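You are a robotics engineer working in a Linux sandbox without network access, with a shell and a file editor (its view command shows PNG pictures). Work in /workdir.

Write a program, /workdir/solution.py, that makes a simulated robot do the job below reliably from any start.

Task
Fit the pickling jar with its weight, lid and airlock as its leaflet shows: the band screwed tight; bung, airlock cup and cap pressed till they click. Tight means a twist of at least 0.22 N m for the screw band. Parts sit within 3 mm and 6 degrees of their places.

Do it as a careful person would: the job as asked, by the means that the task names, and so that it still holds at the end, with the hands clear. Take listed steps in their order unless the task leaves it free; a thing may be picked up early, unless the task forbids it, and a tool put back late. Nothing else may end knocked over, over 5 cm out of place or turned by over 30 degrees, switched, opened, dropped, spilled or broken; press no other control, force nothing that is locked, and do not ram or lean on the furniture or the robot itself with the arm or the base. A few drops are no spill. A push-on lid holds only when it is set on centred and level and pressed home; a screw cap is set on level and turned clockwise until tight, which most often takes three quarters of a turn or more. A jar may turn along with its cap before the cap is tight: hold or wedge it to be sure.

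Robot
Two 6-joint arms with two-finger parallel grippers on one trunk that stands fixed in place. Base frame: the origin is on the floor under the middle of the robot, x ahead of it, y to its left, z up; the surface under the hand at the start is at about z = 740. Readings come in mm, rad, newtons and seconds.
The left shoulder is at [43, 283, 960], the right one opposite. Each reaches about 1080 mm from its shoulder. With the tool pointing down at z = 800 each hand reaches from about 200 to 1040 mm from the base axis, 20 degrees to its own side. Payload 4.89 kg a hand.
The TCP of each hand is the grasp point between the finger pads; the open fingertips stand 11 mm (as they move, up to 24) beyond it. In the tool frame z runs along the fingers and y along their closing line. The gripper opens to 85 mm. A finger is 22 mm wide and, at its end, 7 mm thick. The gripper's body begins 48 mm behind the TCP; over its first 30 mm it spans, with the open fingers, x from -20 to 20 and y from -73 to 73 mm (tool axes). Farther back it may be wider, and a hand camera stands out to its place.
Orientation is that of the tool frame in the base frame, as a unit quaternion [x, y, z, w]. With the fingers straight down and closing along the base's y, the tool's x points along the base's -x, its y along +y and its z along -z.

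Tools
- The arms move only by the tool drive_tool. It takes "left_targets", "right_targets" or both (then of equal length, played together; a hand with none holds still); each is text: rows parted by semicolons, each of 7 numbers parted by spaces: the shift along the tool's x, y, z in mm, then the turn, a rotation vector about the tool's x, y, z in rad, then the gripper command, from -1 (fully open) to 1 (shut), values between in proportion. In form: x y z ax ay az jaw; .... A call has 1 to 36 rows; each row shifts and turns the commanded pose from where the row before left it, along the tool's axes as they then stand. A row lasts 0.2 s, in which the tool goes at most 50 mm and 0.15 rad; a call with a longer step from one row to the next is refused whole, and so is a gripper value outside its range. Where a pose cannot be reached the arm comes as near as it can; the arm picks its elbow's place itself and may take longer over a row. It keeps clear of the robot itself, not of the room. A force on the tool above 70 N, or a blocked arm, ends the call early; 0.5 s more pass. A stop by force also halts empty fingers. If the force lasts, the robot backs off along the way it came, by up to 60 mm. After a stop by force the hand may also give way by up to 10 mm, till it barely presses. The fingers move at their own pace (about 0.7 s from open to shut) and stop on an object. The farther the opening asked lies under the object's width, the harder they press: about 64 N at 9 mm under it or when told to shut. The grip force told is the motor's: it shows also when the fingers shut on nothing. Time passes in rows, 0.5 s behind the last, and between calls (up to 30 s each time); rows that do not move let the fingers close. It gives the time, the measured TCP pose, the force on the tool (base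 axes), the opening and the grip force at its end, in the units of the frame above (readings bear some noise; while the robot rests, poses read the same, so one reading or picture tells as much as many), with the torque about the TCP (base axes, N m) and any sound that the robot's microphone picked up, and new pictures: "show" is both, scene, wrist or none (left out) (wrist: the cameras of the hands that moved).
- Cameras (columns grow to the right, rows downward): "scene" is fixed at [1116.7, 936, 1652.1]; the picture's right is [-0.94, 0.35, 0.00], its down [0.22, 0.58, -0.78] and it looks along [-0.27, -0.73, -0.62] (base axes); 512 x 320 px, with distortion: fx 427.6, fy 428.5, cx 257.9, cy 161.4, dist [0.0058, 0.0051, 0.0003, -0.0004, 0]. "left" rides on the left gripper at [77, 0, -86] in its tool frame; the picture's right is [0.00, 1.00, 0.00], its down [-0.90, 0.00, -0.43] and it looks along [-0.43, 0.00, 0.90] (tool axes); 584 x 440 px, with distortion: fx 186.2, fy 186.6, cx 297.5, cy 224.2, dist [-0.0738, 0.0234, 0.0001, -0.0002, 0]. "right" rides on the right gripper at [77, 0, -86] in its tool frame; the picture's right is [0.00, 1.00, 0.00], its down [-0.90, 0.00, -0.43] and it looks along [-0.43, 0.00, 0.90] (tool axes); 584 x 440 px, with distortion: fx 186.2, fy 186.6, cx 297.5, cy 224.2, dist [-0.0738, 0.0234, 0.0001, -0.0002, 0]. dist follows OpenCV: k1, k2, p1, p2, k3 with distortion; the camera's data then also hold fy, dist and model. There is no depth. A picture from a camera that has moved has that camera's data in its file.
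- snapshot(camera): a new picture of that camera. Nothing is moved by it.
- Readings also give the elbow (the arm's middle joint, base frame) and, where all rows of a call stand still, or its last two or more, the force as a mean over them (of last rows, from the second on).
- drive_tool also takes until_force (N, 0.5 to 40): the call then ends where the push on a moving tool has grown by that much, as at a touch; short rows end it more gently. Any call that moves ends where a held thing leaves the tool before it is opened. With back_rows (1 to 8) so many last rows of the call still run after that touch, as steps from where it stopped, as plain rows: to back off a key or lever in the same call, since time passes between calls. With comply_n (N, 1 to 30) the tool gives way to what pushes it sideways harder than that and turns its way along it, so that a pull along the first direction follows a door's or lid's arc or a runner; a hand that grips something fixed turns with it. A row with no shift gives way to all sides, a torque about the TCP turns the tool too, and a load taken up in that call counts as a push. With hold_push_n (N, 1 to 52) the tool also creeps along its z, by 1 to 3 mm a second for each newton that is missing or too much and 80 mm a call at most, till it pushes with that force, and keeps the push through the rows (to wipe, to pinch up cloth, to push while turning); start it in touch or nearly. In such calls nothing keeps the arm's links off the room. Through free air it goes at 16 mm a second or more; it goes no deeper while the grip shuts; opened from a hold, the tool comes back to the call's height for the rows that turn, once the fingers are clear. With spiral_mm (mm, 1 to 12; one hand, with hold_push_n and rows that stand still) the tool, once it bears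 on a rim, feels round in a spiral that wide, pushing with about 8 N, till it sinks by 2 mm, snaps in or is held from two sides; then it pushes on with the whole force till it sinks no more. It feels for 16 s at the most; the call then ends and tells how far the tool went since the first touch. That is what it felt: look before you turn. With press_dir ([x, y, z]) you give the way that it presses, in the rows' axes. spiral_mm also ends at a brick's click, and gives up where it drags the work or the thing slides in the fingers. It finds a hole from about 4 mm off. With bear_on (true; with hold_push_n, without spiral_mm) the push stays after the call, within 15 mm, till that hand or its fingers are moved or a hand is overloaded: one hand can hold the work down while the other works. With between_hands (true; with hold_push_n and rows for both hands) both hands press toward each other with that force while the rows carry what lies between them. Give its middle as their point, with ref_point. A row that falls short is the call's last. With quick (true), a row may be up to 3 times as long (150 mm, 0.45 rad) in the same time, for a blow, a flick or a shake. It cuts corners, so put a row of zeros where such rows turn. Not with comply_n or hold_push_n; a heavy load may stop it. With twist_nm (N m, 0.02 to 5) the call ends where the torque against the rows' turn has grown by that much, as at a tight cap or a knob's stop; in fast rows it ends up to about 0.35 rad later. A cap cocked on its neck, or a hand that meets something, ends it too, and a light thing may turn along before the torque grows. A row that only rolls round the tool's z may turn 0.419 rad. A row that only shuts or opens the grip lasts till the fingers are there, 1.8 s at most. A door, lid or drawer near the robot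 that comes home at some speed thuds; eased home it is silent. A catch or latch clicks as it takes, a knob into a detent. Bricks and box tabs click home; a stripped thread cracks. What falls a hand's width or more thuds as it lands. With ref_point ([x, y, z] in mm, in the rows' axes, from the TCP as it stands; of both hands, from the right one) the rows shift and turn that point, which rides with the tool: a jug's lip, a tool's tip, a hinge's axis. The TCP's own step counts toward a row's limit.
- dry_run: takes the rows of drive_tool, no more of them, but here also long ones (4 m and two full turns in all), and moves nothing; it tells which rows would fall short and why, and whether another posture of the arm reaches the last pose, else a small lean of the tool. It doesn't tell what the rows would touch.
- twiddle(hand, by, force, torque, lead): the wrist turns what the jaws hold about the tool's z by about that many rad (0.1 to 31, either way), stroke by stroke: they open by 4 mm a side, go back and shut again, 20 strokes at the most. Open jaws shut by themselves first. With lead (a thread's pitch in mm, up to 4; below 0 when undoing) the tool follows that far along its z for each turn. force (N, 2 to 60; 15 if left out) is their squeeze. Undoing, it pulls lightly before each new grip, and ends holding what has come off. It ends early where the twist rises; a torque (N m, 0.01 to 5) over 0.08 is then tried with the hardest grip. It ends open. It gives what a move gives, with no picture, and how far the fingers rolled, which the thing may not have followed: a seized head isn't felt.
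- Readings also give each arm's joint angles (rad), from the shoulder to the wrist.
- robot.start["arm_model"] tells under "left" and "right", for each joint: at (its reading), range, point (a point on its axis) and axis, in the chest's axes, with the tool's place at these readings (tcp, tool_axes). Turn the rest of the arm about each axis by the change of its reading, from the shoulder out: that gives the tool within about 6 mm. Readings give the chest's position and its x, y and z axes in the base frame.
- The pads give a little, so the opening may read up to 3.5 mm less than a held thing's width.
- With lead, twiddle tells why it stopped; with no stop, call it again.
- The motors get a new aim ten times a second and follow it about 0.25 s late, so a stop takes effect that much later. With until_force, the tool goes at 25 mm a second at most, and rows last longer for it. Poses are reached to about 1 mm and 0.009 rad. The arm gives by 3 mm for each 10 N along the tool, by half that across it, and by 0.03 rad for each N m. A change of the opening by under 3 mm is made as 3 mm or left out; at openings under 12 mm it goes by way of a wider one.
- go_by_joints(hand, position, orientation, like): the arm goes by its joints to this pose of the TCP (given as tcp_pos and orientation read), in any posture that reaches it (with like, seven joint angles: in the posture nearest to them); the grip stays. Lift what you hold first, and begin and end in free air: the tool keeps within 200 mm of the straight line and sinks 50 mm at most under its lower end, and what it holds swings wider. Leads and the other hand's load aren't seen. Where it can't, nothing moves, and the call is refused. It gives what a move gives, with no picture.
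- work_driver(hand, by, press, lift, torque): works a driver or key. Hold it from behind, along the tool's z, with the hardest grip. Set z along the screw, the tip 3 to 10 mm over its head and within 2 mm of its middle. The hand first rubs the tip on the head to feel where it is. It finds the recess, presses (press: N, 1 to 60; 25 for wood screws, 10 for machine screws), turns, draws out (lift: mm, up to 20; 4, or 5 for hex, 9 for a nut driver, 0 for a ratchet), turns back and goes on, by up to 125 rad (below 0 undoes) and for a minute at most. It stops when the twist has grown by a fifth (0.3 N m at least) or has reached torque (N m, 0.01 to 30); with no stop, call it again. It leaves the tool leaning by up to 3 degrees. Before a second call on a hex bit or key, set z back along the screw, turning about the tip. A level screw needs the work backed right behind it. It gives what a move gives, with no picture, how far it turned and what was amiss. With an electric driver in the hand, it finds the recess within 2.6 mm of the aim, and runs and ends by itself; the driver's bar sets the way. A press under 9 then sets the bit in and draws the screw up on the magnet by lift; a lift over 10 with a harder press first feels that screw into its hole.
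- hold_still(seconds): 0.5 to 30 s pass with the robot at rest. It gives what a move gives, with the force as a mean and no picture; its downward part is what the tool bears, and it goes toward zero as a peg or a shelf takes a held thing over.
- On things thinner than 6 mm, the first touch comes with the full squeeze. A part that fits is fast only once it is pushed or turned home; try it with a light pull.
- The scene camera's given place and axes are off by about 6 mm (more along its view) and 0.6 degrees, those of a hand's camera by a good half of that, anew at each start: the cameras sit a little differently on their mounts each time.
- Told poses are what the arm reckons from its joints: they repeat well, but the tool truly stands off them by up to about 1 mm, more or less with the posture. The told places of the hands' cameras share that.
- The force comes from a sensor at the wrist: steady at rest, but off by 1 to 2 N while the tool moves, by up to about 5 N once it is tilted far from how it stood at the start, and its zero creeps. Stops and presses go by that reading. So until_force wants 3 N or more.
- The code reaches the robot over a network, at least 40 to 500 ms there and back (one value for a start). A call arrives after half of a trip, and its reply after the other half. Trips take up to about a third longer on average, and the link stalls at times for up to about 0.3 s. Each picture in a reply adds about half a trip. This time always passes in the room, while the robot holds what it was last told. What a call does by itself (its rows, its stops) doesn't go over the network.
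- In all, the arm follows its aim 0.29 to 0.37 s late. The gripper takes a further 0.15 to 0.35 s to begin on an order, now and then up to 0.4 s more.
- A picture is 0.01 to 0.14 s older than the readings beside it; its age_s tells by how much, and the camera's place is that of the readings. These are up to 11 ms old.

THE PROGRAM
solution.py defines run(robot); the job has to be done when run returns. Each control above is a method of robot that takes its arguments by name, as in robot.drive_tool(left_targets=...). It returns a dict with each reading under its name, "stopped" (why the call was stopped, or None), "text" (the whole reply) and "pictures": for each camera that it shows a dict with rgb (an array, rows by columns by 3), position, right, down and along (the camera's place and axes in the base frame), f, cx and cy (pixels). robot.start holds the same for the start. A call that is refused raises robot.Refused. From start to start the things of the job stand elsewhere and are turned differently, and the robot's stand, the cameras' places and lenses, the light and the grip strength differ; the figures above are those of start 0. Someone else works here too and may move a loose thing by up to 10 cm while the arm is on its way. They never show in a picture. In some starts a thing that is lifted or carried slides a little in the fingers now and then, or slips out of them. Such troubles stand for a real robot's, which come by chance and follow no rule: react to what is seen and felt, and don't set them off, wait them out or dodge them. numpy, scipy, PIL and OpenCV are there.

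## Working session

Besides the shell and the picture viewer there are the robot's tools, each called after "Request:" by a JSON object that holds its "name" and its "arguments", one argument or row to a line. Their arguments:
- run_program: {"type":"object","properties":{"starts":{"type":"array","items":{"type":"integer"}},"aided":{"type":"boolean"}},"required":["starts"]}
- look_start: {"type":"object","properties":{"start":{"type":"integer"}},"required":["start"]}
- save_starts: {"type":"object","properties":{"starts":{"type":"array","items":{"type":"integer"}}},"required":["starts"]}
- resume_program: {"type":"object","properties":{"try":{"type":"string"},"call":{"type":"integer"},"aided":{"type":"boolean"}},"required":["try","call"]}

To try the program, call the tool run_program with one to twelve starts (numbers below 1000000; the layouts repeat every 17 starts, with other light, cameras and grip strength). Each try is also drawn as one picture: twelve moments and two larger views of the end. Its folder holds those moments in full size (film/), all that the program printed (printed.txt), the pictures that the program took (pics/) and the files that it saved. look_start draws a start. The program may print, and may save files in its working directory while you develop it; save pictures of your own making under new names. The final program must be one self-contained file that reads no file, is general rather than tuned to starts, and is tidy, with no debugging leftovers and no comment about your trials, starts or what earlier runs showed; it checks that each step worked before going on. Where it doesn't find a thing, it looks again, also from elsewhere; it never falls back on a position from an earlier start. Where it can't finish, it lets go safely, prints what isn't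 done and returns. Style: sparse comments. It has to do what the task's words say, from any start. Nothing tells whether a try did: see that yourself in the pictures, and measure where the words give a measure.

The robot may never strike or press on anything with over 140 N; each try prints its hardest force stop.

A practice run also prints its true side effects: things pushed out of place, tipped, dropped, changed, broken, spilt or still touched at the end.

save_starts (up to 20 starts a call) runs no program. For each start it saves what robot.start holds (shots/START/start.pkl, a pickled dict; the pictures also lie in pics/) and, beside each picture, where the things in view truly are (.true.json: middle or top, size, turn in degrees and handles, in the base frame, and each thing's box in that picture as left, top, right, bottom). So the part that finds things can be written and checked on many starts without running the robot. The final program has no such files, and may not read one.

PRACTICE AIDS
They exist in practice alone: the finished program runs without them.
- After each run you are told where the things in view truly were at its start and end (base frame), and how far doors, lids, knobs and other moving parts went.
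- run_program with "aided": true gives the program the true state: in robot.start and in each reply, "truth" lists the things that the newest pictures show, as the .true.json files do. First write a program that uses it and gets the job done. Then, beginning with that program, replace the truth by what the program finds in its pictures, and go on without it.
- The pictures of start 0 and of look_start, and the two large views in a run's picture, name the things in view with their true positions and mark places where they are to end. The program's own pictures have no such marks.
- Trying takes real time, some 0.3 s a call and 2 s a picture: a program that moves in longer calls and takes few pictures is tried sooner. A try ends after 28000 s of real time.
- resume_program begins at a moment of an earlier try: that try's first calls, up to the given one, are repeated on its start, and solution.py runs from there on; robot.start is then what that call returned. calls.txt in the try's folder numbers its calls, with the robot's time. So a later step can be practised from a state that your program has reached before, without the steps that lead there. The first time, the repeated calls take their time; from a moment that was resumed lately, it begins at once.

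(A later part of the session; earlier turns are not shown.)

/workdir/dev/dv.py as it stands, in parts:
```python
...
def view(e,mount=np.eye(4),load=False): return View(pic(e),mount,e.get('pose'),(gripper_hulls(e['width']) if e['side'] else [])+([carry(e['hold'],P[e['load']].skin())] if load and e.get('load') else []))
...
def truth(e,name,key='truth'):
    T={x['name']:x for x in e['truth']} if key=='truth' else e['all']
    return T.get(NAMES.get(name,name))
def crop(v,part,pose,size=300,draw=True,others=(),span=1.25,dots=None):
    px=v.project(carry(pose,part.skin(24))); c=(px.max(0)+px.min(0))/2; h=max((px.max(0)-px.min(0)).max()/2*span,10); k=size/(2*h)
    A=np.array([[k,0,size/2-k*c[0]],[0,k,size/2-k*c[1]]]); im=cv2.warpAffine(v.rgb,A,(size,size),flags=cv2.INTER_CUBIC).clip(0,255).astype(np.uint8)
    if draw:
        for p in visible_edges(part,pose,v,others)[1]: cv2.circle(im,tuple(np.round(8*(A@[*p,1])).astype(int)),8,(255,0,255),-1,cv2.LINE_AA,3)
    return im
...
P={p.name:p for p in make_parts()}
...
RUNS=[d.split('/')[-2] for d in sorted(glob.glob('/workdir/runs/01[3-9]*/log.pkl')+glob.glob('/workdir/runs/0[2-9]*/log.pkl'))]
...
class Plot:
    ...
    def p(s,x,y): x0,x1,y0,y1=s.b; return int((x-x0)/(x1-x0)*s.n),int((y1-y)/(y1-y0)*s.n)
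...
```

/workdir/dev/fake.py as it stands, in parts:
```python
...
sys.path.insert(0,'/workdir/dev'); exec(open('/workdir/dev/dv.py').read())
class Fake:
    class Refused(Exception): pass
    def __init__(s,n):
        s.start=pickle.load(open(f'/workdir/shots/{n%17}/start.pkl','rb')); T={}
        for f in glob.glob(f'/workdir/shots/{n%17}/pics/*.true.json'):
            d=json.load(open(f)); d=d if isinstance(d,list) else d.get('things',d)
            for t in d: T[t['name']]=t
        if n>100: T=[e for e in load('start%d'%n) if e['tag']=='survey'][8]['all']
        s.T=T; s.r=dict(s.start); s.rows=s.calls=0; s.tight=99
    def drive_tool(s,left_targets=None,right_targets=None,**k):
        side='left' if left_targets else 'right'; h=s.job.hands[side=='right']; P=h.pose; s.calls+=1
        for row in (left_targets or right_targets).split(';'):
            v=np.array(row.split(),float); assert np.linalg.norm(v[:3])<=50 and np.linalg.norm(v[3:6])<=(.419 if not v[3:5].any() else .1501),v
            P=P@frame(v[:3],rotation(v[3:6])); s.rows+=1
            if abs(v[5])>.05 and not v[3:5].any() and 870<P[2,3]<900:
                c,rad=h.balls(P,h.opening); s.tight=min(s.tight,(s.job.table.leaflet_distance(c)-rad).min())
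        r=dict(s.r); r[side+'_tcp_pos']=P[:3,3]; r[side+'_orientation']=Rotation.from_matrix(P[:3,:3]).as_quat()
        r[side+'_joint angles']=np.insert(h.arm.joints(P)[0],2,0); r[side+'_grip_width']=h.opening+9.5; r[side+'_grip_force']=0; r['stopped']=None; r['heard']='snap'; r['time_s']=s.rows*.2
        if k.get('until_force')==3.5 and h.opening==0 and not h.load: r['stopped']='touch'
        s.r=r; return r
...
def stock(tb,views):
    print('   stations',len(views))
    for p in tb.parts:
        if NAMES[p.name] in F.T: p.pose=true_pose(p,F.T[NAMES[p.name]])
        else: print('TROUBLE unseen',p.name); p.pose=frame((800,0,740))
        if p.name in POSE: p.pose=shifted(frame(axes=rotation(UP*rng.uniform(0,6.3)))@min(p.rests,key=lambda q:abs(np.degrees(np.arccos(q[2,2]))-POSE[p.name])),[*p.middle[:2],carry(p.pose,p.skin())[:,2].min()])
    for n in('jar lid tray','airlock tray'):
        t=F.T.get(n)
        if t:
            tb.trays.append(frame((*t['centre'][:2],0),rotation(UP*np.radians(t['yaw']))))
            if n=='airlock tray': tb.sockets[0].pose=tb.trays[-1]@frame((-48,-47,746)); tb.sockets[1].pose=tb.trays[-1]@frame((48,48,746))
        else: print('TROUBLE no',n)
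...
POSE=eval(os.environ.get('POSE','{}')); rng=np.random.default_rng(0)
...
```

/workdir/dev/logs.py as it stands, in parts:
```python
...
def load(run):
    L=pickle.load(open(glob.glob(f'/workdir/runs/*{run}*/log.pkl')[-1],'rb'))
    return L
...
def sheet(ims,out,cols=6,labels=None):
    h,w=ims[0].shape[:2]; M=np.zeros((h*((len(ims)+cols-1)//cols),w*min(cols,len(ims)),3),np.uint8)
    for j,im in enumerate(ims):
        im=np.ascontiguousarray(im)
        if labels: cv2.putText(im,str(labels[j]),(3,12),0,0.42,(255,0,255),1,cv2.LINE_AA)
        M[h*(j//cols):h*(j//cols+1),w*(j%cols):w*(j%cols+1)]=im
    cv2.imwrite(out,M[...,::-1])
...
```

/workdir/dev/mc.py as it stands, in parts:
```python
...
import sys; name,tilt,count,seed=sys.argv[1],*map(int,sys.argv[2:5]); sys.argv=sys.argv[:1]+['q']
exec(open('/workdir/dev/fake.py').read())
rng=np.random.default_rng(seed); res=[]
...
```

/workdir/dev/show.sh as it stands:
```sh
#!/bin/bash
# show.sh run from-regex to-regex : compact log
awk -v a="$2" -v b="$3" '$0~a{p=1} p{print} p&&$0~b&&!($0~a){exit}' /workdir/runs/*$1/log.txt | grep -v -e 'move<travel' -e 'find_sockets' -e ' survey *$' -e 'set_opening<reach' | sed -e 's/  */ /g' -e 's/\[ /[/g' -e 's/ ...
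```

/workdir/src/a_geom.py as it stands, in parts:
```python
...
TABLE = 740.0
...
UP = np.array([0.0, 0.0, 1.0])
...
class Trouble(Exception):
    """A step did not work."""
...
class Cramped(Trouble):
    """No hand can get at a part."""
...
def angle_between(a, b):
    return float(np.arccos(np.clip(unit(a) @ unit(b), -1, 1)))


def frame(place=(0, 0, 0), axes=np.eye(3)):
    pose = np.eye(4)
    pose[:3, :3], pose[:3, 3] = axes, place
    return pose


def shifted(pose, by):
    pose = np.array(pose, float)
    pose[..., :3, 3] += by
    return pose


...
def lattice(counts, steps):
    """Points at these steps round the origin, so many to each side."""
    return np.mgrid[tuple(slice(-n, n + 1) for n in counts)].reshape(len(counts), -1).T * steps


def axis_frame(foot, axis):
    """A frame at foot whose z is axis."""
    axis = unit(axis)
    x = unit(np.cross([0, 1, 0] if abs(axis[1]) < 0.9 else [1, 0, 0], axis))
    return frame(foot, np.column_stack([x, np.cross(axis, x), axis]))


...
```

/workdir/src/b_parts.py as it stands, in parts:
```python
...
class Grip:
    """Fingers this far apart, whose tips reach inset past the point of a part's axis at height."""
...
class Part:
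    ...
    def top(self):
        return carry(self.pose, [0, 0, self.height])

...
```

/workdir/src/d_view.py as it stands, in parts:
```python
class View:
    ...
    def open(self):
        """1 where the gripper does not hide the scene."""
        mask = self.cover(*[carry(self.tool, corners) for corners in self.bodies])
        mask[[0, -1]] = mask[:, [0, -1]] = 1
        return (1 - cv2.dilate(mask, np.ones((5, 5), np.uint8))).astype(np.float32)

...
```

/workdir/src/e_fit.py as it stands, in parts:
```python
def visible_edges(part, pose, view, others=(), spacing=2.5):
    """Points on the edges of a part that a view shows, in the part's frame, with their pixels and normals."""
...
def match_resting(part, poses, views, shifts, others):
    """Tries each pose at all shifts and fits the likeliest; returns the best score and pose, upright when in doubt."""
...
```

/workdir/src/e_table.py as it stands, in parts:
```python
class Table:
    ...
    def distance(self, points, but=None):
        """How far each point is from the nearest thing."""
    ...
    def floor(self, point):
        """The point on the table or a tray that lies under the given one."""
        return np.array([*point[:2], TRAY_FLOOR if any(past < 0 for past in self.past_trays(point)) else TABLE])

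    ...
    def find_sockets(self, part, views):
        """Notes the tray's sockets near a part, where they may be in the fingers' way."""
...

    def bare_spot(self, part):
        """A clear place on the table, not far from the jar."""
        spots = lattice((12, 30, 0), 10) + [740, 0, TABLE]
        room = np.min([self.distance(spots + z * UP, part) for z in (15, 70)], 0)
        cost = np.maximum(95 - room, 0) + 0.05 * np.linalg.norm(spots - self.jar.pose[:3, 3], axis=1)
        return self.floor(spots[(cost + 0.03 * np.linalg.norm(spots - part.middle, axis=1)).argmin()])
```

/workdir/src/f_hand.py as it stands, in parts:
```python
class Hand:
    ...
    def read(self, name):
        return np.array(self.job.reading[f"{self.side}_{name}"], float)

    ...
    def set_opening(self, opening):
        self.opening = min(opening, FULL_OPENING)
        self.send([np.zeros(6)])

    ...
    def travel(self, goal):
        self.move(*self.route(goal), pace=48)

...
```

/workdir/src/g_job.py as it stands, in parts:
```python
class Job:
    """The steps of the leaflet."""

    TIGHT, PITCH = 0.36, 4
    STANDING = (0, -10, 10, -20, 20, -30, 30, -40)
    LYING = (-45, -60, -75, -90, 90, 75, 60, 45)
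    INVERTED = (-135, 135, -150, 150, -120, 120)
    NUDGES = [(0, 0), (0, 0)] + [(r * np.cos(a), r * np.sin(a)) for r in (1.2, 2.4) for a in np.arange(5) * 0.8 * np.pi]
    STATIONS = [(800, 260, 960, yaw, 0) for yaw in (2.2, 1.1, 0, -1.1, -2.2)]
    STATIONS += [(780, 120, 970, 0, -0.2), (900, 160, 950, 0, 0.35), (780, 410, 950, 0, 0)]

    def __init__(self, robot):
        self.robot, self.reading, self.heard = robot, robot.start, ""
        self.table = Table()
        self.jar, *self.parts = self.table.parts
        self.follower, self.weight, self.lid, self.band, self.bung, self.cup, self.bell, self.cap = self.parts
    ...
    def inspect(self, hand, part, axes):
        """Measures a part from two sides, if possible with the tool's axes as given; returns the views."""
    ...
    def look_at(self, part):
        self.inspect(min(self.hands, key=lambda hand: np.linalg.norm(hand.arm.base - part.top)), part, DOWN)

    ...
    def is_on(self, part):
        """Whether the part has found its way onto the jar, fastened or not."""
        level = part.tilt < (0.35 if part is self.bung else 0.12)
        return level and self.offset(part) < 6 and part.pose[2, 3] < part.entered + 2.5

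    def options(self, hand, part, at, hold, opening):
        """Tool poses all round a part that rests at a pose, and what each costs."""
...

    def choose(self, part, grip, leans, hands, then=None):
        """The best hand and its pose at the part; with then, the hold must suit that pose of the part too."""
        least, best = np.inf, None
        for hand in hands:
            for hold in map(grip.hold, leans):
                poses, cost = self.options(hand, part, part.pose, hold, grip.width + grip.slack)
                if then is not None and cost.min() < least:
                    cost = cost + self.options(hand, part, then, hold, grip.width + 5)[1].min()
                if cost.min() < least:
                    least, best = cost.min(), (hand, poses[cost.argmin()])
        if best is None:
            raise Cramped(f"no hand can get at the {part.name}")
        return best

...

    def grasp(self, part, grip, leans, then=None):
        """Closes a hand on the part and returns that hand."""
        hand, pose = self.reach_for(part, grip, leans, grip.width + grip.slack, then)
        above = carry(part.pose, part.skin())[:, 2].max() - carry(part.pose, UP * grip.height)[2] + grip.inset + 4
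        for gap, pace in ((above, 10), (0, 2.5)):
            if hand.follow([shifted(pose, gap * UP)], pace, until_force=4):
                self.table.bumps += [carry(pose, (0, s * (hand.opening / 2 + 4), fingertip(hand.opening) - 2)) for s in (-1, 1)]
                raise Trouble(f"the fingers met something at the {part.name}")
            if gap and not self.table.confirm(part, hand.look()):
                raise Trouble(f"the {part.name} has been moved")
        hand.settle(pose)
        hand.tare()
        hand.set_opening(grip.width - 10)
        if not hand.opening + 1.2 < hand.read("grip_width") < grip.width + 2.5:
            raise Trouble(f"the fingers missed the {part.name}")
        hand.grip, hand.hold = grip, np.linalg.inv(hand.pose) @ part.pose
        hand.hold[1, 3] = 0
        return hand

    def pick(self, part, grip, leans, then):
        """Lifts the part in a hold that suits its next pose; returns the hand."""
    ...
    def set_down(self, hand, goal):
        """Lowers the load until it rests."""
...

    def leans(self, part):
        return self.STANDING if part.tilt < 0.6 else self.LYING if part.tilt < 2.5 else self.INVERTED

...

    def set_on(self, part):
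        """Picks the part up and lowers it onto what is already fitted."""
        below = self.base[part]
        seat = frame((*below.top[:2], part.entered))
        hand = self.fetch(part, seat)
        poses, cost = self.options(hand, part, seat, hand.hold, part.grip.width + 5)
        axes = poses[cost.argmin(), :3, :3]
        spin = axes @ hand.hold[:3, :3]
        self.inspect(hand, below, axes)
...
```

```bash
cd /workdir && export OMP_NUM_THREADS=1 OPENBLAS_NUM_THREADS=1; python3 - <<'P'
def sub(f,a,b):
    s=open(f).read(); assert s.count(a)==1,(f,a,s.count(a)); open(f,'w').write(s.replace(a,b))
f='src/e_table.py'; s=open(f).read(); i=s.index('    def bare_spot(')
s=s[:i]+'''    def bare_spots(self, part):
        """A few clear places, not far from the part and the jar."""
        spots, best = lattice((12, 30, 0), 10) + [760, 0, TABLE], []
        room = np.min([self.distance(spots + z * UP, part) for z in (15, 70)], 0)
        cost = np.maximum(85 - room, 0) + 0.05 * sum(np.linalg.norm(spots - near, axis=1) for near in (part.middle, self.jar.top))
        for _ in range(3):
            best.append(self.floor(spots[cost.argmin()]))
            cost[np.linalg.norm(spots - best[-1], axis=1) < 130] = np.inf
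        return best
'''
open(f,'w').write(s)
f='src/g_job.py'; s=open(f).read()
i=s.index('    def choose('); j=s.index('    def grasp(')
s=s[:i]+'''    def choose(self, part, at, grip, leans, hands, then=None):
        """The cost, hand and tool pose that suit a part at that pose best; with then, the hold must suit that pose too."""
        best = np.inf, None, None
        for hand in hands:
            for hold in map(grip.hold, leans):
                poses, cost = self.options(hand, part, at, hold, grip.width + grip.slack)
                if then is not None and cost.min() < best[0]:
                    cost = cost + self.options(hand, part, then, hold, grip.width + 5)[1].min()
                if cost.min() < best[0]:
                    best = cost.min(), hand, poses[cost.argmin()]
        return best

    def reach_for(self, part, grip, leans, opening, then=None):
        """Brings the best hand over the part; returns it and its pose at the part."""
        _, hand, pose = self.choose(part, part.pose, grip, leans, self.hands, then)
        if hand:
            hand.set_opening(opening)
            views = self.inspect(hand, part, pose[:3, :3])
            if self.is_on(part):
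                part.pose = frame(part.middle - UP * part.height / 2)
            elif part.top[2] < TABLE + 80:
                self.table.find_sockets(part, views)
            _, hand, pose = self.choose(part, part.pose, grip, leans, [hand], then)
        if not hand:
            raise Cramped(f"no hand can get at the {part.name}")
        hand.travel(shifted(pose, 30 * UP if pose[2, 3] > TABLE + 80 else 45 * UP))
        return hand, pose

'''+s[j:]
i=s.index('    def leans('); j=s.index('    def set_on(')
s=s[:i]+'''    def leans(self, pose):
        tilt = angle_between(pose[:3, 2], UP)
        return self.STANDING if tilt < 0.6 else self.LYING if tilt < 2.5 else self.INVERTED

    def lay_clear(self, part, seat):
        """Moves a part that can't go straight to the jar to a bare spot, in a pose from which it can."""
        grip, leans, rests = part.grip, self.leans(part.pose), part.rests
        if part is self.cup:
            grip, leans, rests = Grip(7.4, 4, 5), (-90, 90, -135, 135), rests[1:]

        def cost(goal):
            there = self.choose(part, part.pose, grip, leans, self.hands, goal)[0]
            return there if np.isinf(there) else there + min(self.choose(part, goal, part.grip, self.leans(goal), self.hands, seat)[0], 500)

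        goal = min((shifted(rest, spot) for spot in self.table.bare_spots(part) for rest in rests[::3]), key=cost)
        self.set_down(self.pick(part, grip, leans, goal), goal)

    def fetch(self, part, seat):
        """Picks the part up; if no hand can, it is looked at closely, and then laid elsewhere."""
        for count in range(4):
            if count == 1:
                self.look_at(part)
            elif count:
                self.lay_clear(part, seat)
            with suppress(Cramped):
                return self.pick(part, part.grip, self.leans(part.pose), seat)
        raise Trouble(f"no hand can take the {part.name} to the jar")

'''+s[j:]
open(f,'w').write(s)
sub('dev/fake.py',"        if p.name in POSE:","        if p.name=='cup' and F.n%17 in CUP: p.pose=axis_frame(*CUP[F.n%17])\n        if p.name in POSE:")
sub('dev/fake.py',"s.T=T;","s.T=T; s.n=n;")
sub('dev/fake.py',"class Fake:","CUP={2:((668.6,177.6,763),(-1,-.03,0)),9:((679,206,757),(0,1,0)),10:((891,132,757),(.11,.99,0)),11:((664,117.5,763),(1,.04,0)),12:((657,31.6,757),(-.46,.88,0)),13:((670,271.5,763),(.88,.47,0)),14:((811.5,277,763),(.03,-1,0)),15:((652,272.5,763),(.9,.43,0)),16:((631,39,763),(.25,.97,0))}\nclass Fake:")
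P
(python3 dev/mc.py cup 90 80 1 > /tmp/m1.txt 2>&1 &); python3 dev/fake.py l 306 308 312 313 315 316 317 318 319 320 321 322; sleep 100; cat /tmp/m1.txt
```

```text
306 rows 2247 calls 288 cpu 6 leaflet 99 20 picks 8 jar240 bung240 []
   pick bung left roll 0 lean -10 heading -180 [ 0.21  1.13  0.81  2.11  1.61 -2.93]
   check_hold bung left roll 0 lean -10 heading 170 [ 0.39  0.99  0.67  1.83  1.61 -2.93]
   pick cup left roll 10 lean 29 heading 74 [0.3  0.93 1.2  1.89 2.07 1.71]
   check_hold cup left roll 0 lean -60 heading 120 [0.18 0.83 1.37 3.04 0.85 2.61]
   pick bell left roll 0 lean -10 heading -50 [ 0.23  1.07  0.78  1.71  1.67 -0.63]
   check_hold bell left roll 0 lean -10 heading -170 [ 0.41  1.04  0.36  1.55  1.67 -2.57]
   pick cap left roll -0 lean -20 heading -170 [ 0.08  1.23  0.71  2.28  1.66 -2.9 ]
   check_hold cap left roll -0 lean -20 heading 170 [ 0.4   0.86  0.85  2.05  1.65 -2.93]
308 rows 1685 calls 296 cpu 15 leaflet 99 20 picks 9 bung240 []
   pick cup left roll -0 lean 30 heading -0 [-0.01  0.65  2.25  3.42  1.57 -0.01]
   check_hold cup left roll -0 lean -60 heading 40 [0.29 0.89 0.86 0.99 0.76 0.65]
312 rows 1572 calls 279 cpu 10 leaflet 97 20 picks 8  []
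313 rows 1904 calls 279 cpu 10 leaflet 86 20 picks 8 jar240 jar240 jar240 jar240 bung240 []
   pick bell left roll 0 lean -10 heading 70 [-0.01  0.74  1.44  2.12  1.41  1.21]
   check_hold bell left roll 0 lean -10 heading 80 [0.29 1.   0.4  1.43 1.4  1.69]
   pick cap left roll -0 lean 30 heading -10 [ 0.01  1.5   0.23  2.25  1.49 -0.14]
   check_hold cap left roll -0 lean 30 heading -30 [ 0.31  0.7   1.22  2.44  1.46 -0.19]
315 rows 2042 calls 301 cpu 18 leaflet 76 20 picks 9 jar240 jar240 cup240 bung240 bung240 cup240 bell240 []
   pick follower right roll 0 lean 10 heading 20 [ 0.24  1.03  0.96  2.16  1.55 -0.11]
   check_hold follower right roll 0 lean 10 heading 30 [ 0.45  1.17  0.31  1.65  1.56 -0.07]
   pick weight right roll -0 lean -10 heading 10 [ 0.03  0.87  1.23  1.93  1.6  -0.14]
   check_hold weight right roll -0 lean -10 heading -120 [0.43 1.19 0.3  1.63 1.47 2.53]
   pick band right roll 0 lean -10 heading 40 [ 0.18  1.    1.01  1.86  1.66 -0.51]
   check_hold band right roll 0 lean -10 heading 180 [ 0.48  1.22  0.28  1.65  1.65 -2.67]
   pick cup right roll -10 lean 29 heading 141 [ 0.25  1.05  1.02  1.93  1.04 -2.19]
   check_hold cup right roll -0 lean -60 heading -110 [0.25 0.93 1.16 2.87 0.78 2.51]
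316 rows 1644 calls 279 cpu 9 leaflet 99 20 picks 8 cup240 []
   pick cup left roll -10 lean 15 heading -94 [ 0.05  1.29  0.43  1.53  1.32 -1.63]
   check_hold cup left roll 0 lean -75 heading 60 [0.12 1.23 0.33 0.58 0.48 0.54]
317 rows 1656 calls 279 cpu 7 leaflet 99 20 picks 8  []
   pick cup left roll -0 lean -45 heading 2 [0.19 1.36 0.3  0.89 1.41 0.16]
   check_hold cup left roll -0 lean 45 heading 70 [0.63 1.07 0.47 1.28 2.32 1.95]
318 rows 1644 calls 279 cpu 9 leaflet 99 20 picks 8  []
   check_hold cup left roll -0 lean -90 heading 3 [0.14 1.3  0.3  0.03 0.39 0.  ]
319 rows 1703 calls 296 cpu 16 leaflet 99 20 picks 9 cup240 []
   pick cup left roll 0 lean -45 heading 45 [-0.12  1.29  0.5   1.12  1.12  0.51]
   check_hold cup left roll 0 lean 45 heading 60 [0.61 0.89 0.86 1.67 2.35 1.69]
320 rows 1988 calls 283 cpu 9 leaflet 86 20 picks 8 jar240 jar240 jar240 jar240 []
   pick bung left roll -0 lean 10 heading -90 [ 0.18  1.07  0.89  1.99  1.4  -1.38]
   check_hold bung left roll 0 lean 10 heading -90 [ 0.32  1.08  0.47  1.6   1.41 -1.25]
   pick cup left roll -10 lean -29 heading -94 [ 0.22  1.12  0.8   1.61  2.03 -1.29]
   check_hold cup left roll 0 lean 60 heading -60 [ 0.17  0.84  1.36  3.03  0.84 -0.55]
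   pick bell right roll 0 lean -10 heading -80 [0.51 1.19 0.59 1.84 1.41 1.92]
   check_hold bell right roll 0 lean -10 heading -100 [0.27 0.98 0.47 1.52 1.41 2.02]
   pick cap left roll 0 lean -20 heading 160 [0.07 1.31 0.54 2.19 1.48 2.88]
   check_hold cap left roll -0 lean -20 heading 140 [0.33 0.85 0.87 2.05 1.45 2.79]
321 rows 1758 calls 298 cpu 19 leaflet 99 20 picks 9 cup240 []
   pick cup right roll 0 lean -45 heading -45 [0.03 1.04 1.02 1.47 1.03 0.65]
   check_hold cup right roll 0 lean 45 heading -40 [0.71 0.76 1.16 2.08 2.34 1.35]
322 rows 1663 calls 279 cpu 9 leaflet 99 20 picks 8 cup240 []
   pick cup right roll -0 lean 15 heading -104 [0.6  1.01 0.98 1.78 1.74 2.44]
   check_hold cup right roll -0 lean -75 heading -50 [-0.01  1.13  0.49  0.45  0.74  0.3 ]
```

```bash
cd /workdir && export OMP_NUM_THREADS=1 OPENBLAS_NUM_THREADS=1; cat /tmp/m1.txt; for p in "follower 0" "weight 0" "lid 0" "band 0" "bung 0" "bell 0" "cap 0"; do echo $p; python3 dev/mc.py $p 40 3; done; cat /tmp/m1.txt
```

```text
follower 0
Counter({('ok', 1): 40})
weight 0
Counter({('ok', 1): 40})
lid 0
Counter({('ok', 1): 40})
band 0
Counter({('ok', 1): 40})
bung 0
Counter({('ok', 1): 40})
bell 0
Counter({('ok', 1): 40})
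cap 0
Counter({('ok', 1): 40})
Counter({('ok', 1): 60, ('ok', 2): 20})
```

```bash
cd /workdir && export OMP_NUM_THREADS=1 OPENBLAS_NUM_THREADS=1; (for p in "bung 90" "bell 90" "weight 90" "follower 70" "bung 180" "bell 180" "cap 180"; do echo $p; python3 dev/mc.py $p 12 3 | tail -1; done > /tmp/m2.txt 2>&1 &) ; for r in runs/016*; do echo $r $(grep -c 'over band' $r/log.txt) $(grep -c 'over cap' $r/log.txt) $(grep -c 'over cup' $r/log.txt); done; dev/show.sh 016_start313 'held band' 'inspect band' | head -70
```

```text
runs/016_start306 1 0 0
runs/016_start308 1 1 21
runs/016_start312 3 1 1
runs/016_start313 1 2 1
runs/016_start315 1 2 1
runs/016_start316 4 0 0
runs/016_start317 7 1 9
runs/016_start318 4 49 9
runs/016_start319 1 4 1
runs/016_start320 5 1 1
runs/016_start321 1 1 6
runs/016_start322 1 2 1
P54 c181 346.7 r held band ([797.0, -216.0, 754.0], 0, [746.0, 762.0]) 
 M confirm band 0.76 [796.6 -214.7 754.] tilt 0 ERR [-0.4 1.3 0.] 0
 c182 349.2 r move<pick<fetch [796.9 -214.9 815.1] F [0.3 -0.4 -0.4] T0.00 w58.9/37 
P55 c184 353.5 r inspect lid ([824.0, 9.0, 879.0], 0, [869.0, 890.0]) 
P56 c186 357.1 r inspect lid ([824.0, 9.0, 879.0], 0, [869.0, 890.0]) 
 M measure lid 0.87 [824.4 9.2 879.5] tilt 0 ERR [0.4 0.2 0.5] 0
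 c188 362.4 r move<set_on [825. 9.2 914.7] F [0.4 -0.3 0.3] T0.02 w58.9/37 
P57 c189 362.4 r over band ([825.0, 8.0, 898.0], 0, [890.0, 906.0]) 
 drift 0.18 [825. 9.1 898.] tilt 0 ERR [0. 1.1 0.] 0
 c190 364.1 r move<settle<set_on [823.9 8.9 907.3] F [0. -0.3 0.5] T0.02 w58.9/38 
 c191 365.3 r move<settle<set_on [825. 10.2 906.3] F [-0.3 -0.2 0.3] T0.01 w58.9/37 
 c192 366.5 r move<settle<set_on [824. 9. 906.] F [0.1 -0.6 0.] T0.00 w58.9/37 
 c193 367.7 r move<settle<set_on [824.7 9.2 907.] F [0.2 0. 0.1] T0.01 w58.9/37 
 c194 371.2 r shift<set_on [824. 9.6 893.9] F [-0.9 0.2 0.4] T0.01 w58.9/37 STOP forc 
 c195 372.8 r set_opening<release<set_on [824.3 8.6 893.6] F [-0.3 -0.4 0.3] T0.01 w69.9/0 
 c196 374.3 r move<release<set_on [824.4 8.7 927.2] F [0.5 -0.3 0.2] T0.01 w69.9/0 
P58 c198 376.0 r inspect band ([824.0, 9.0, 877.0], 0, [869.0, 885.0]) 
```

```bash
cd /workdir && dev/show.sh 016_start317 'held band' 'release<set_on' | grep -v 'move<settle' | cut -c1-110 | head -40; dev/show.sh 016_start320 'held band' 'release<set_on' | grep -v 'move<settle' | cut -c1-110| head -30
```

```text
P55 c184 342.2 r held band ([704.0, -362.0, 748.0], 0, [740.0, 756.0]) 
 M confirm band 0.80 [704.6 -362.3 748.] tilt 0 ERR [0.6 -0.3 -0.] 0
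 c185 344.9 r move<pick<fetch [704.4 -360. 809.6] F [0.3 0.2 -0.1] T-0.01 w58.9/56 
P56 c187 348.2 r inspect lid ([741.0, -27.0, 879.0], 0, [869.0, 890.0]) 
P57 c189 350.6 r inspect lid ([741.0, -27.0, 879.0], 0, [869.0, 890.0]) 
 M measure lid 0.78 [741.6 -25.9 879.5] tilt 0 ERR [0.6 1.1 0.5] 0
 c191 354.7 r move<set_on [741.1 -25.1 915.3] F [0.1 0.2 0.6] T-0.02 w58.9/56 
P58 c192 354.7 r over band ([742.0, -27.0, 898.0], 0, [890.0, 906.0]) 
 drift 0.35 [741.4 -26.1 898.] tilt 0 ERR [-0.6 0.9 -0.] 0
 c197 362.5 r shift<set_on [741. -25.2 902.4] F [0.1 0.7 0.6] T-0.03 w58.9/56 STOP force 
 c198 364.0 r move<set_on [741.1 -25.1 914.9] F [0.3 0.6 -0.1] T-0.02 w58.9/56 
P59 c199 364.0 r over band ([742.0, -27.0, 898.0], 0, [890.0, 906.0]) 
 drift 0.28 [741.5 -26.2 897.6] tilt 0 ERR [-0.5 0.8 -0.4] 0
 c204 371.9 r shift<set_on [741.3 -24.9 902.4] F [0. 0.3 0.8] T0.00 w58.9/56 STOP force 
 c205 373.4 r move<set_on [741.9 -25.5 915.3] F [-0.1 0. 0.2] T-0.02 w58.9/56 
P60 c206 373.4 r over band ([743.0, -28.0, 898.0], 0, [890.0, 906.0]) 
 drift 0.30 [742.3 -26.6 898.] tilt 0 ERR [-0.7 1.4 0.] 0
 c208 377.5 r shift<set_on [742.9 -24.3 902.7] F [0.3 -0.1 1.2] T-0.01 w58.9/55 STOP force 
 c209 379.0 r move<set_on [739.7 -24.2 915.4] F [0. 0.8 0.1] T-0.03 w58.9/56 
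P61 c210 379.0 r over band ([741.0, -26.0, 898.0], 0, [890.0, 906.0]) 
 drift 0.30 [740.1 -25.3 898.1] tilt 0 ERR [-0.9 0.7 0.1] 0
 c213 384.9 r shift<set_on [739.9 -24.3 898.7] F [0.5 0.4 0.8] T-0.03 w58.9/56 STOP force 
 c214 386.3 r move<set_on [741.6 -25.5 915.8] F [0.1 0.3 -0.4] T-0.01 w58.9/56 
P62 c215 386.3 r over band ([742.0, -28.0, 899.0], 1, [890.0, 907.0]) 
 drift 0.41 [742. -26.6 898.5] tilt 0 ERR [-0. 1.4 -0.5] -1
 c219 392.8 r shift<set_on [741.5 -26.1 902.9] F [-0.2 0.4 0.7] T-0.01 w58.9/56 STOP force 
 c220 394.3 r move<set_on [741.6 -24.2 915.4] F [0.3 0.6 -0.6] T-0.04 w58.9/56 
P63 c221 394.3 r over band ([743.0, -26.0, 898.0], 0, [890.0, 906.0]) 
 drift 0.28 [742. -25.3 898.1] tilt 0 ERR [-1. 0.7 0.1] 0
 c223 398.4 r shift<set_on [741.9 -24. 902.5] F [0.6 0.4 0.7] T-0.04 w58.9/56 STOP force 
 c224 399.8 r move<set_on [740. -24.7 915.9] F [0. 0.5 0.1] T-0.02 w58.9/56 
P64 c225 399.8 r over band ([741.0, -27.0, 898.0], 0, [890.0, 906.0]) 
 drift 0.31 [740.4 -25.8 898.6] tilt 0 ERR [-0.6 1.2 0.6] 0
 c230 408.6 r shift<set_on [739.7 -25.4 894.3] F [-1.5 -0.1 0.2] T0.00 w58.9/55 STOP forc 
 c231 410.5 r set_opening<release<set_on [739.9 -25.3 894.6] F [0.5 0.8 0.3] T-0.01 w69.7/0 
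P70 c212 466.3 r held band ([866.0, -255.0, 754.0], 0, [746.0, 762.0]) 
 M confirm band 0.82 [866.3 -254.1 754.] tilt 0 ERR [0.3 0.9 -0.] 0
 c213 469.0 r move<pick<fetch [866.5 -254.9 815.8] F [0.4 0.1 -0.7] T0.00 w58.8/44 
P71 c215 473.9 r inspect lid ([841.0, -20.0, 879.0], 0, [869.0, 890.0]) 
P72 c217 477.7 r inspect lid ([841.0, -20.0, 879.0], 0, [869.0, 890.0]) 
 M measure lid 0.80 [840.9 -19.6 879.5] tilt 0 ERR [-0.1 0.4 0.5] 0
 c219 482.5 r move<set_on [841.6 -19.3 914.8] F [0.1 0.2 -0.2] T0.02 w58.8/42 
P73 c220 482.5 r over band ([841.0, -19.0, 900.0], 0, [892.0, 908.0]) 
 drift 2.27 [841.4 -19.4 897.6] tilt 0 ERR [0.4 -0.4 -2.4] 0
 SLID 0.77 [0. 0. -2.8] [841.4 -19.4 900.4] tilt 0 ERR [0.4 -0.4 0.4] 0
 c223 488.8 r shift<set_on [841.3 -19.9 896.9] F [0.8 -0.7 0.3] T0.02 w58.8/42 STOP force 
 c224 490.3 r move<set_on [841. -18.5 912.5] F [0.2 -0.3 -0.1] T0.00 w58.8/42 
P74 c225 490.3 r over band ([841.0, -19.0, 898.0], 0, [889.0, 906.0]) 
 drift 0.11 [840.6 -18.5 898.1] tilt 0 ERR [-0.4 0.5 0.1] 0
 c230 498.8 r shift<set_on [841.7 -19.7 896.9] F [-0.1 0.4 -0.3] T0.00 w58.4/41 STOP force 
 c231 500.3 r move<set_on [841.6 -19.5 912.] F [-0.1 0. -0.3] T-0.02 w58.4/41 
P75 c232 500.3 r over band ([841.0, -20.0, 897.0], 0, [889.0, 905.0]) 
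 drift 0.51 [841.2 -19.6 897.6] tilt 0 ERR [0.2 0.4 0.6] 0
 c235 505.7 r shift<set_on [842.7 -19.3 899.7] F [0.3 0.2 -0.3] T0.00 w58.4/41 STOP force 
 c236 507.1 r move<set_on [839.8 -18.9 912.2] F [0.1 0. -0.8] T0.00 w58.4/41 
P76 c237 507.1 r over band ([839.0, -19.0, 897.0], 0, [889.0, 906.0]) 
 drift 0.64 [839.6 -19. 897.8] tilt 0 ERR [0.6 -0. 0.8] 0
 c239 511.3 r shift<set_on [840.1 -18.9 900.8] F [0. 0.1 0.3] T0.01 w58.4/41 STOP force 
 c240 512.8 r move<set_on [842.1 -20.8 912.6] F [-0.2 0.1 -0.5] T-0.01 w58.4/41 
P77 c241 512.8 r over band ([842.0, -21.0, 898.0], 1, [889.0, 906.0]) 
 drift 0.35 [841.9 -20.9 898.2] tilt 0 ERR [-0.1 0.1 0.2] -1
 c243 517.8 r shift<set_on [841.6 -20.1 892.1] F [1.1 0.4 0.4] T0.01 w58.4/41 STOP forc 
 c244 519.3 r set_opening<release<set_on [841.1 -20.5 891.9] F [0.2 0. -0.4] T0.02 w69.2/0 
```

```bash
cd /workdir && dev/show.sh 016_start317 'held cup' 'release<set_on' | grep -v 'move<set' | cut -c1-110 | head -40;  dev/show.sh 016_start321 'held cup' 'release<set_on' | grep -v 'move<set' | cut -c1-110 | tail -22
```

```text
P106 c390 743.4 l held cup ([697.0, 118.0, 763.0], 90, [743.0, 783.0]) 
 M confirm cup 0.58 [696.8 118.5 763.1] tilt 90 ERR [-0.2 0.5 0.1] 0
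 c391 746.0 l move<pick<fetch [720.1 119. 821.1] F [-0.8 1.3 -0.6] T0.08 w33.2/61 
P107 c393 750.6 l inspect bung ([742.0, -29.0, 891.0], 0, [880.0, 901.0]) 
P108 c395 753.0 l inspect bung ([742.0, -29.0, 891.0], 0, [880.0, 901.0]) 
 M measure bung 0.79 [742.6 -30.2 890.4] tilt 0 ERR [0.6 -1.2 -0.6] 0
P109 c398 756.6 l over cup ([744.0, -30.0, 945.0], 1, [912.0, 979.0]) 
 drift 0.51 [743.5 -30.2 946.4] tilt 0 ERR [-0.5 -0.2 1.4] -1
 c401 762.1 l shift<set_on [735.7 -18.4 956.2] F [-0.8 -0.5 -0.2] T0.07 w33.2/62 STOP force 
P110 c403 763.5 l over cup ([743.0, -31.0, 945.0], 0, [912.0, 978.0]) 
 drift 0.59 [742.7 -30.1 946.] tilt 0 ERR [-0.3 0.9 1.] 0
 c405 767.7 l shift<set_on [736.2 -18.3 955.7] F [-2.1 0.2 1.5] T0.08 w33.2/62 STOP force 
P111 c407 769.2 l over cup ([744.0, -31.0, 945.0], 1, [912.0, 978.0]) 
 drift 0.48 [743.7 -30.4 945.4] tilt 0 ERR [-0.3 0.6 0.4] -1
 c409 773.2 l shift<set_on [736.6 -18. 956.3] F [-0.6 -1.4 0.1] T0.12 w33.2/62 STOP force 
P112 c411 774.7 l over cup ([742.0, -30.0, 946.0], 0, [913.0, 979.0]) 
 drift 0.50 [741.9 -30.3 946.5] tilt 0 ERR [-0.1 -0.3 0.5] 0
 c416 782.8 l shift<set_on [734.9 -17.6 954.] F [-0.2 -1.3 0.] T0.08 w33.2/62 STOP force 
P113 c418 784.2 l over cup ([744.0, -32.0, 946.0], 0, [913.0, 979.0]) 
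 drift 0.52 [743.1 -31.4 946.9] tilt 0 ERR [-0.9 0.6 0.9] 0
 c420 788.2 l shift<set_on [736.3 -19.5 957.3] F [-0.2 -1.2 0.9] T0.08 w33.2/62 STOP force 
P114 c422 789.6 l over cup ([743.0, -29.0, 945.0], 0, [912.0, 978.0]) 
 drift 0.69 [743.1 -29.1 946.] tilt 0 ERR [0.1 -0.1 1.] 0
 c424 793.9 l shift<set_on [735.8 -17.2 954.3] F [-0.6 -1.5 -0.6] T0.05 w33.2/62 STOP force 
P115 c426 795.4 l over cup ([743.0, -31.0, 946.0], 0, [913.0, 979.0]) 
 drift 0.60 [742.4 -31.1 946.5] tilt 0 ERR [-0.6 -0.1 0.5] 0
 c429 800.8 l shift<set_on [734.9 -18.8 956.] F [-0.4 -1.2 -0.5] T0.13 w33.2/62 STOP force 
P116 c431 802.2 l over cup ([745.0, -31.0, 945.0], 0, [912.0, 978.0]) 
 drift 0.62 [744.7 -30.4 945.9] tilt 0 ERR [-0.3 0.6 0.9] 0
 c436 810.0 l shift<set_on [738.2 -18. 957.3] F [0. -1.1 0.8] T0.06 w33.2/62 STOP force 
P117 c438 811.4 l over cup ([741.0, -29.0, 945.0], 1, [912.0, 979.0]) 
 drift 0.59 [740.7 -29.1 946.] tilt 0 ERR [-0.3 -0.1 1.] -1
 c440 816.7 l shift<set_on [734.1 -17.1 946.3] F [1. -2. -1.] T0.10 w33.2/62 STOP force 
 c441 818.4 l set_opening<release<set_on [734. -16.5 947.1] F [-0.3 -1.4 0.] T0.08 w44.8/0 
P88 c329 578.1 l inspect bung ([685.0, 64.0, 890.0], 0, [880.0, 901.0]) 
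P89 c331 583.6 l inspect bung ([685.0, 64.0, 890.0], 0, [880.0, 901.0]) 
 M measure bung 0.84 [685.5 62.4 890.4] tilt 0 ERR [0.5 -1.6 0.4] 0
P90 c334 587.7 l over cup ([686.0, 63.0, 948.0], 2, [914.0, 982.0]) 
 drift 0.36 [685.3 62.2 946.3] tilt 0 ERR [-0.7 -0.8 -1.7] -2
 c337 592.6 l shift<set_on [685.9 49.8 953.8] F [-3.1 -0.5 -1.5] T-0.40 w33.3/38 STOP force 
P91 c339 594.0 l over cup ([686.0, 63.0, 948.0], 2, [914.0, 982.0]) 
 drift 0.35 [685.6 62.6 946.5] tilt 0 ERR [-0.4 -0.4 -1.5] -2
 c344 601.2 l shift<set_on [685.4 49.3 953.9] F [-2.1 -0.4 -1.1] T-0.28 w33.3/38 STOP force 
P92 c346 602.7 l over cup ([687.0, 63.0, 948.0], 2, [914.0, 982.0]) 
 drift 0.35 [687.3 62.5 947.] tilt 0 ERR [0.3 -0.5 -1.] -2
 c351 610.0 l shift<set_on [686.3 49.8 953.7] F [-3. 0.4 -2.2] T-0.38 w33.3/38 STOP force 
P93 c353 611.4 l over cup ([685.0, 64.0, 948.0], 3, [914.0, 982.0]) 
 drift 0.37 [684.5 63. 946.6] tilt 0 ERR [-0.5 -1. -1.4] -3
 c355 615.4 l shift<set_on [685.2 50.9 951.8] F [-1.6 0.2 -2.5] T-0.34 w33.3/38 STOP force 
P94 c357 616.8 l over cup ([685.0, 61.0, 948.0], 2, [914.0, 982.0]) 
 drift 0.38 [685. 60.2 946.5] tilt 0 ERR [-0. -0.8 -1.5] -2
 c359 620.5 l shift<set_on [686.4 48.6 955.] F [-2.9 -0.5 -0.3] T-0.38 w33.3/38 STOP force 
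P95 c361 621.8 l over cup ([686.0, 64.0, 947.0], 2, [913.0, 981.0]) 
 drift 0.38 [686.2 63.3 945.9] tilt 0 ERR [0.2 -0.7 -1.1] -2
 c363 627.8 l shift<set_on [685.9 50.6 938.6] F [-2.7 -0.5 -0.3] T-0.38 w33.3/38 STOP force 
 c364 629.3 l set_opening<release<set_on [685.7 50.6 938.6] F [-2.8 0. -1.2] T-0.37 w44.8/0 
```

```bash
cd /workdir && grep -rl spiral dev runs/*/calls.txt 2>/dev/null | head; grep -h spiral dev/*.py runs/*/calls.txt | cut -c1-300 | head; cat /tmp/m2.txt; ls runs runs/016_start317; sed -n 1,5p runs/016_start317/calls.txt | cut -c1-200
```

```text
bung 90
runs:
002_start5
003_start0
004_start0
005_start6
006_start6
007_start6
008_start6
009_start6
010_start6
011_start2
013_start102
013_start103
013_start111
014_start204
014_start205
014_start206
014_start207
014_start208
014_start209
014_start210
014_start211
014_start212
014_start213
014_start216
014_start218
015_start307
016_start306
016_start308
016_start312
016_start313
016_start315
016_start316
016_start317
016_start318
016_start319
016_start320
016_start321
016_start322

runs/016_start317:
calls.txt
film
film.png
log.pkl
log.txt
pics
printed.txt
solution.py
1 1.2 s drive_tool
2 3.1 s drive_tool
3 3.5 s snapshot
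4 5.6 s drive_tool
5 6.0 s snapshot
```

```bash
cd /workdir && python3 - <<'P'
def sub(f,a,b):
    s=open(f).read(); assert s.count(a)==1,(f,a,s.count(a)); open(f,'w').write(s.replace(a,b))
sub('src/g_job.py',"NUDGES = [(0, 0), (0, 0)] + [(r * np.cos(a), r * np.sin(a)) for r in (1.2, 2.4) for a in np.arange(5) * 0.8 * np.pi]","NUDGES = [0.65 * k ** 0.5 * np.array([np.cos(2.4 * k), np.sin(2.4 * k)]) for k in range(18)]")
P
export OMP_NUM_THREADS=1 OPENBLAS_NUM_THREADS=1; python3 - <<'P'
exec(open('/workdir/dev/dv.py').read())
import collections
for p in P.values(): print(p.name,round(p.centre,1),collections.Counter(round(np.degrees(np.arccos(q[2,2]))) for q in p.rests))
P
sleep 120; cat /tmp/m2.txt
```

```text
jar 47.1 Counter({0: 1})
follower 9.3 Counter({114: 24, 0: 1, 180: 1})
weight 13.0 Counter({90: 24, 0: 1})
lid 7.3 Counter({90: 24, 0: 1, 180: 1})
band 9.7 Counter({90: 24, 0: 1, 180: 1})
bung 13.0 Counter({91: 24, 66: 24, 0: 1, 180: 1})
cup 36.6 Counter({90: 24, 0: 1, 180: 1})
bell 22.3 Counter({90: 24, 0: 1, 180: 1})
cap 8.1 Counter({90: 24, 0: 1, 180: 1})
bung 90
Counter({('ok', 1): 8, ('no hand can get at the bung', 0): 4})
bell 90
Counter({('ok', 1): 11, ('no hand can get at the bell', 0): 1})
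weight 90
Counter({('ok', 1): 12})
follower 70
Counter({('no hand can get at the follower', 0): 12})
bung 180
```

```bash
cd /workdir && pkill -f mc.py; sleep 1; pkill -f mc.py; sleep 1; pkill -f mc.py; export OMP_NUM_THREADS=1 OPENBLAS_NUM_THREADS=1; cat > dev/t_flip.py <<'P'
exec(open('/workdir/dev/dv.py').read())
name=sys.argv[1]; ims=[]; lab=[]
for run in RUNS:
    if run[:3]<'016': continue
    L=load(run); I=[i for i,e in enumerate(L[:-1]) if e['tag']==L[i+1]['tag']=='inspect '+name and L[i-1]['tag']!=e['tag']]
    for i in I:
        t=truth(L[i],name)
        if not t or t['centre'][2]>800: continue
        p=P[name]; V=[view(e,e['mount']) for e in L[i:i+2]]; spot=np.array([*t['centre'][:2],t['foot_top_z'][0]])
        r=[match_resting(p,[shifted(q,spot)],V,lattice((2,2,0),1.5),()) for q in p.rests if abs(q[2,2])>.99]
        print(run[-3:],i,t['tilt'],'up %.2f inv %.2f'%(r[0][0],r[1][0]))
        if len(ims)<24 and (t['tilt']>90 or i==I[0]): ims.append(crop(V[0],p,r[0][1],160,False,span=1.5)); lab.append('%s %d'%(run[-3:],t['tilt']))
sheet(ims,'v/m1.png',8,lab)
P
python3 dev/t_flip.py cap
```

```text
308 151 0 up 0.92 inv 0.59
312 215 0 up 0.94 inv 0.58
313 101 0 up 0.76 inv 0.66
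315 105 0 up 0.92 inv 0.56
317 134 0 up 0.84 inv 0.68
318 126 0 up 0.92 inv 0.54
318 149 180 up 0.91 inv 0.87
318 201 180 up 0.91 inv 0.87
318 219 180 up 0.91 inv 0.87
319 162 0 up 0.92 inv 0.60
320 127 0 up 0.85 inv 0.69
321 112 0 up 0.93 inv 0.59
322 101 0 up 0.88 inv 0.53
```

View /workdir/v/m1.png

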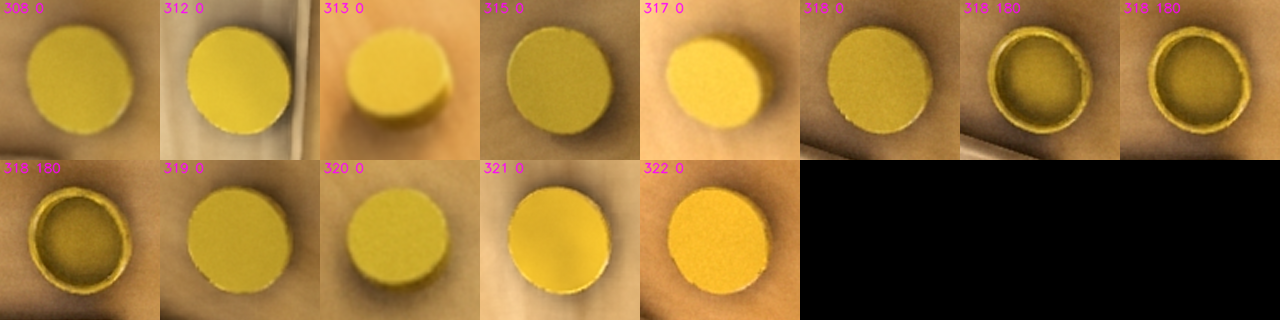

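```bash
cd /workdir && export OMP_NUM_THREADS=1 OPENBLAS_NUM_THREADS=1; cat > dev/t_flip.py <<'P'
exec(open('/workdir/dev/dv.py').read())
for name in sys.argv[2:]:
  out=[]
  for run in RUNS:
    if run[:3]<sys.argv[1]: continue
    L=load(run); I=[i for i,e in enumerate(L[:-1]) if e['tag']==L[i+1]['tag']=='inspect '+name and L[i-1]['tag']!=e['tag']]
    for i in I[:3]:
        t=truth(L[i],name)
        if not t or t['centre'][2]>800 or 5<t['tilt']<175: continue
        p=P[name]; V=[view(e,e['mount']) for e in L[i:i+2]]; spot=np.array([*t['centre'][:2],t['foot_top_z'][0]])
        r=[match_resting(p,[shifted(q,spot)],V,lattice((2,2,0),1.5),()) for q in p.rests if abs(q[2,2])>.99]
        N=[sum(len(visible_edges(p,q,v)[0]) for v in V) for _,q in r]
        out.append('%s%s %.0f/%.0f/%.1f'%(run[-3:],'INV'*(t['tilt']>90),100*r[0][0],100*r[1][0],N[1]/N[0]))
  print(name,' | '.join(out))
P
python3 dev/t_flip.py 016 cap lid band bell bung follower
```

```text
cap 308 92/59/2.2 | 312 94/58/2.3 | 313 76/66/1.9 | 315 92/56/2.3 | 317 84/68/2.0 | 318 92/54/2.3 | 318INV 91/87/2.3 | 319 92/60/2.3 | 320 85/69/2.0 | 321 93/59/2.3 | 322 88/53/2.3
lid 306 85/67/1.3 | 308 84/67/1.3 | 312 88/83/1.3 | 312 86/70/1.3 | 313 90/65/1.3 | 315 92/70/1.3 | 316 13/11/1.3 | 316 89/65/1.3 | 317 86/62/1.3 | 318 90/66/1.4 | 319 85/67/1.3 | 320 76/66/1.3 | 321 88/71/1.2 | 322 86/64/1.3
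band 306 86/48/1.8 | 308 85/45/1.8 | 312 83/42/1.9 | 313 82/44/1.8 | 315 77/38/2.0 | 316 85/43/1.9 | 317 84/57/1.6 | 318 87/50/1.9 | 319 78/43/1.9 | 320 86/45/1.9 | 321 86/46/1.8 | 322 82/42/1.9
bell 308 90/74/2.4 | 312 93/84/2.1 | 313 86/73/2.4 | 315 93/71/2.9 | 317 92/76/2.3 | 318 89/85/1.7 | 319 91/76/2.3 | 320 88/78/2.4 | 321 90/77/2.3 | 322 88/73/2.4
bung 306 84/65/1.6 | 308 90/61/1.7 | 312 85/49/1.7 | 312 84/50/1.7 | 313 76/49/1.4 | 315 84/48/1.7 | 316 89/55/1.6 | 317 84/44/1.8 | 317 85/50/1.7 | 318 86/46/1.6 | 319 94/69/1.6 | 320 80/48/1.6 | 321 86/58/1.5 | 322 78/43/1.7
follower 306 84/33/0.9 | 308 86/14/1.0 | 308 84/43/0.9 | 312 83/45/0.9 | 313 80/29/1.0 | 315 81/36/0.9 | 316 83/33/0.9 | 317 83/31/0.9 | 318 84/32/1.0 | 319 83/39/1.0 | 320 84/33/0.9 | 321 86/34/0.9 | 322 83/32/0.9
```

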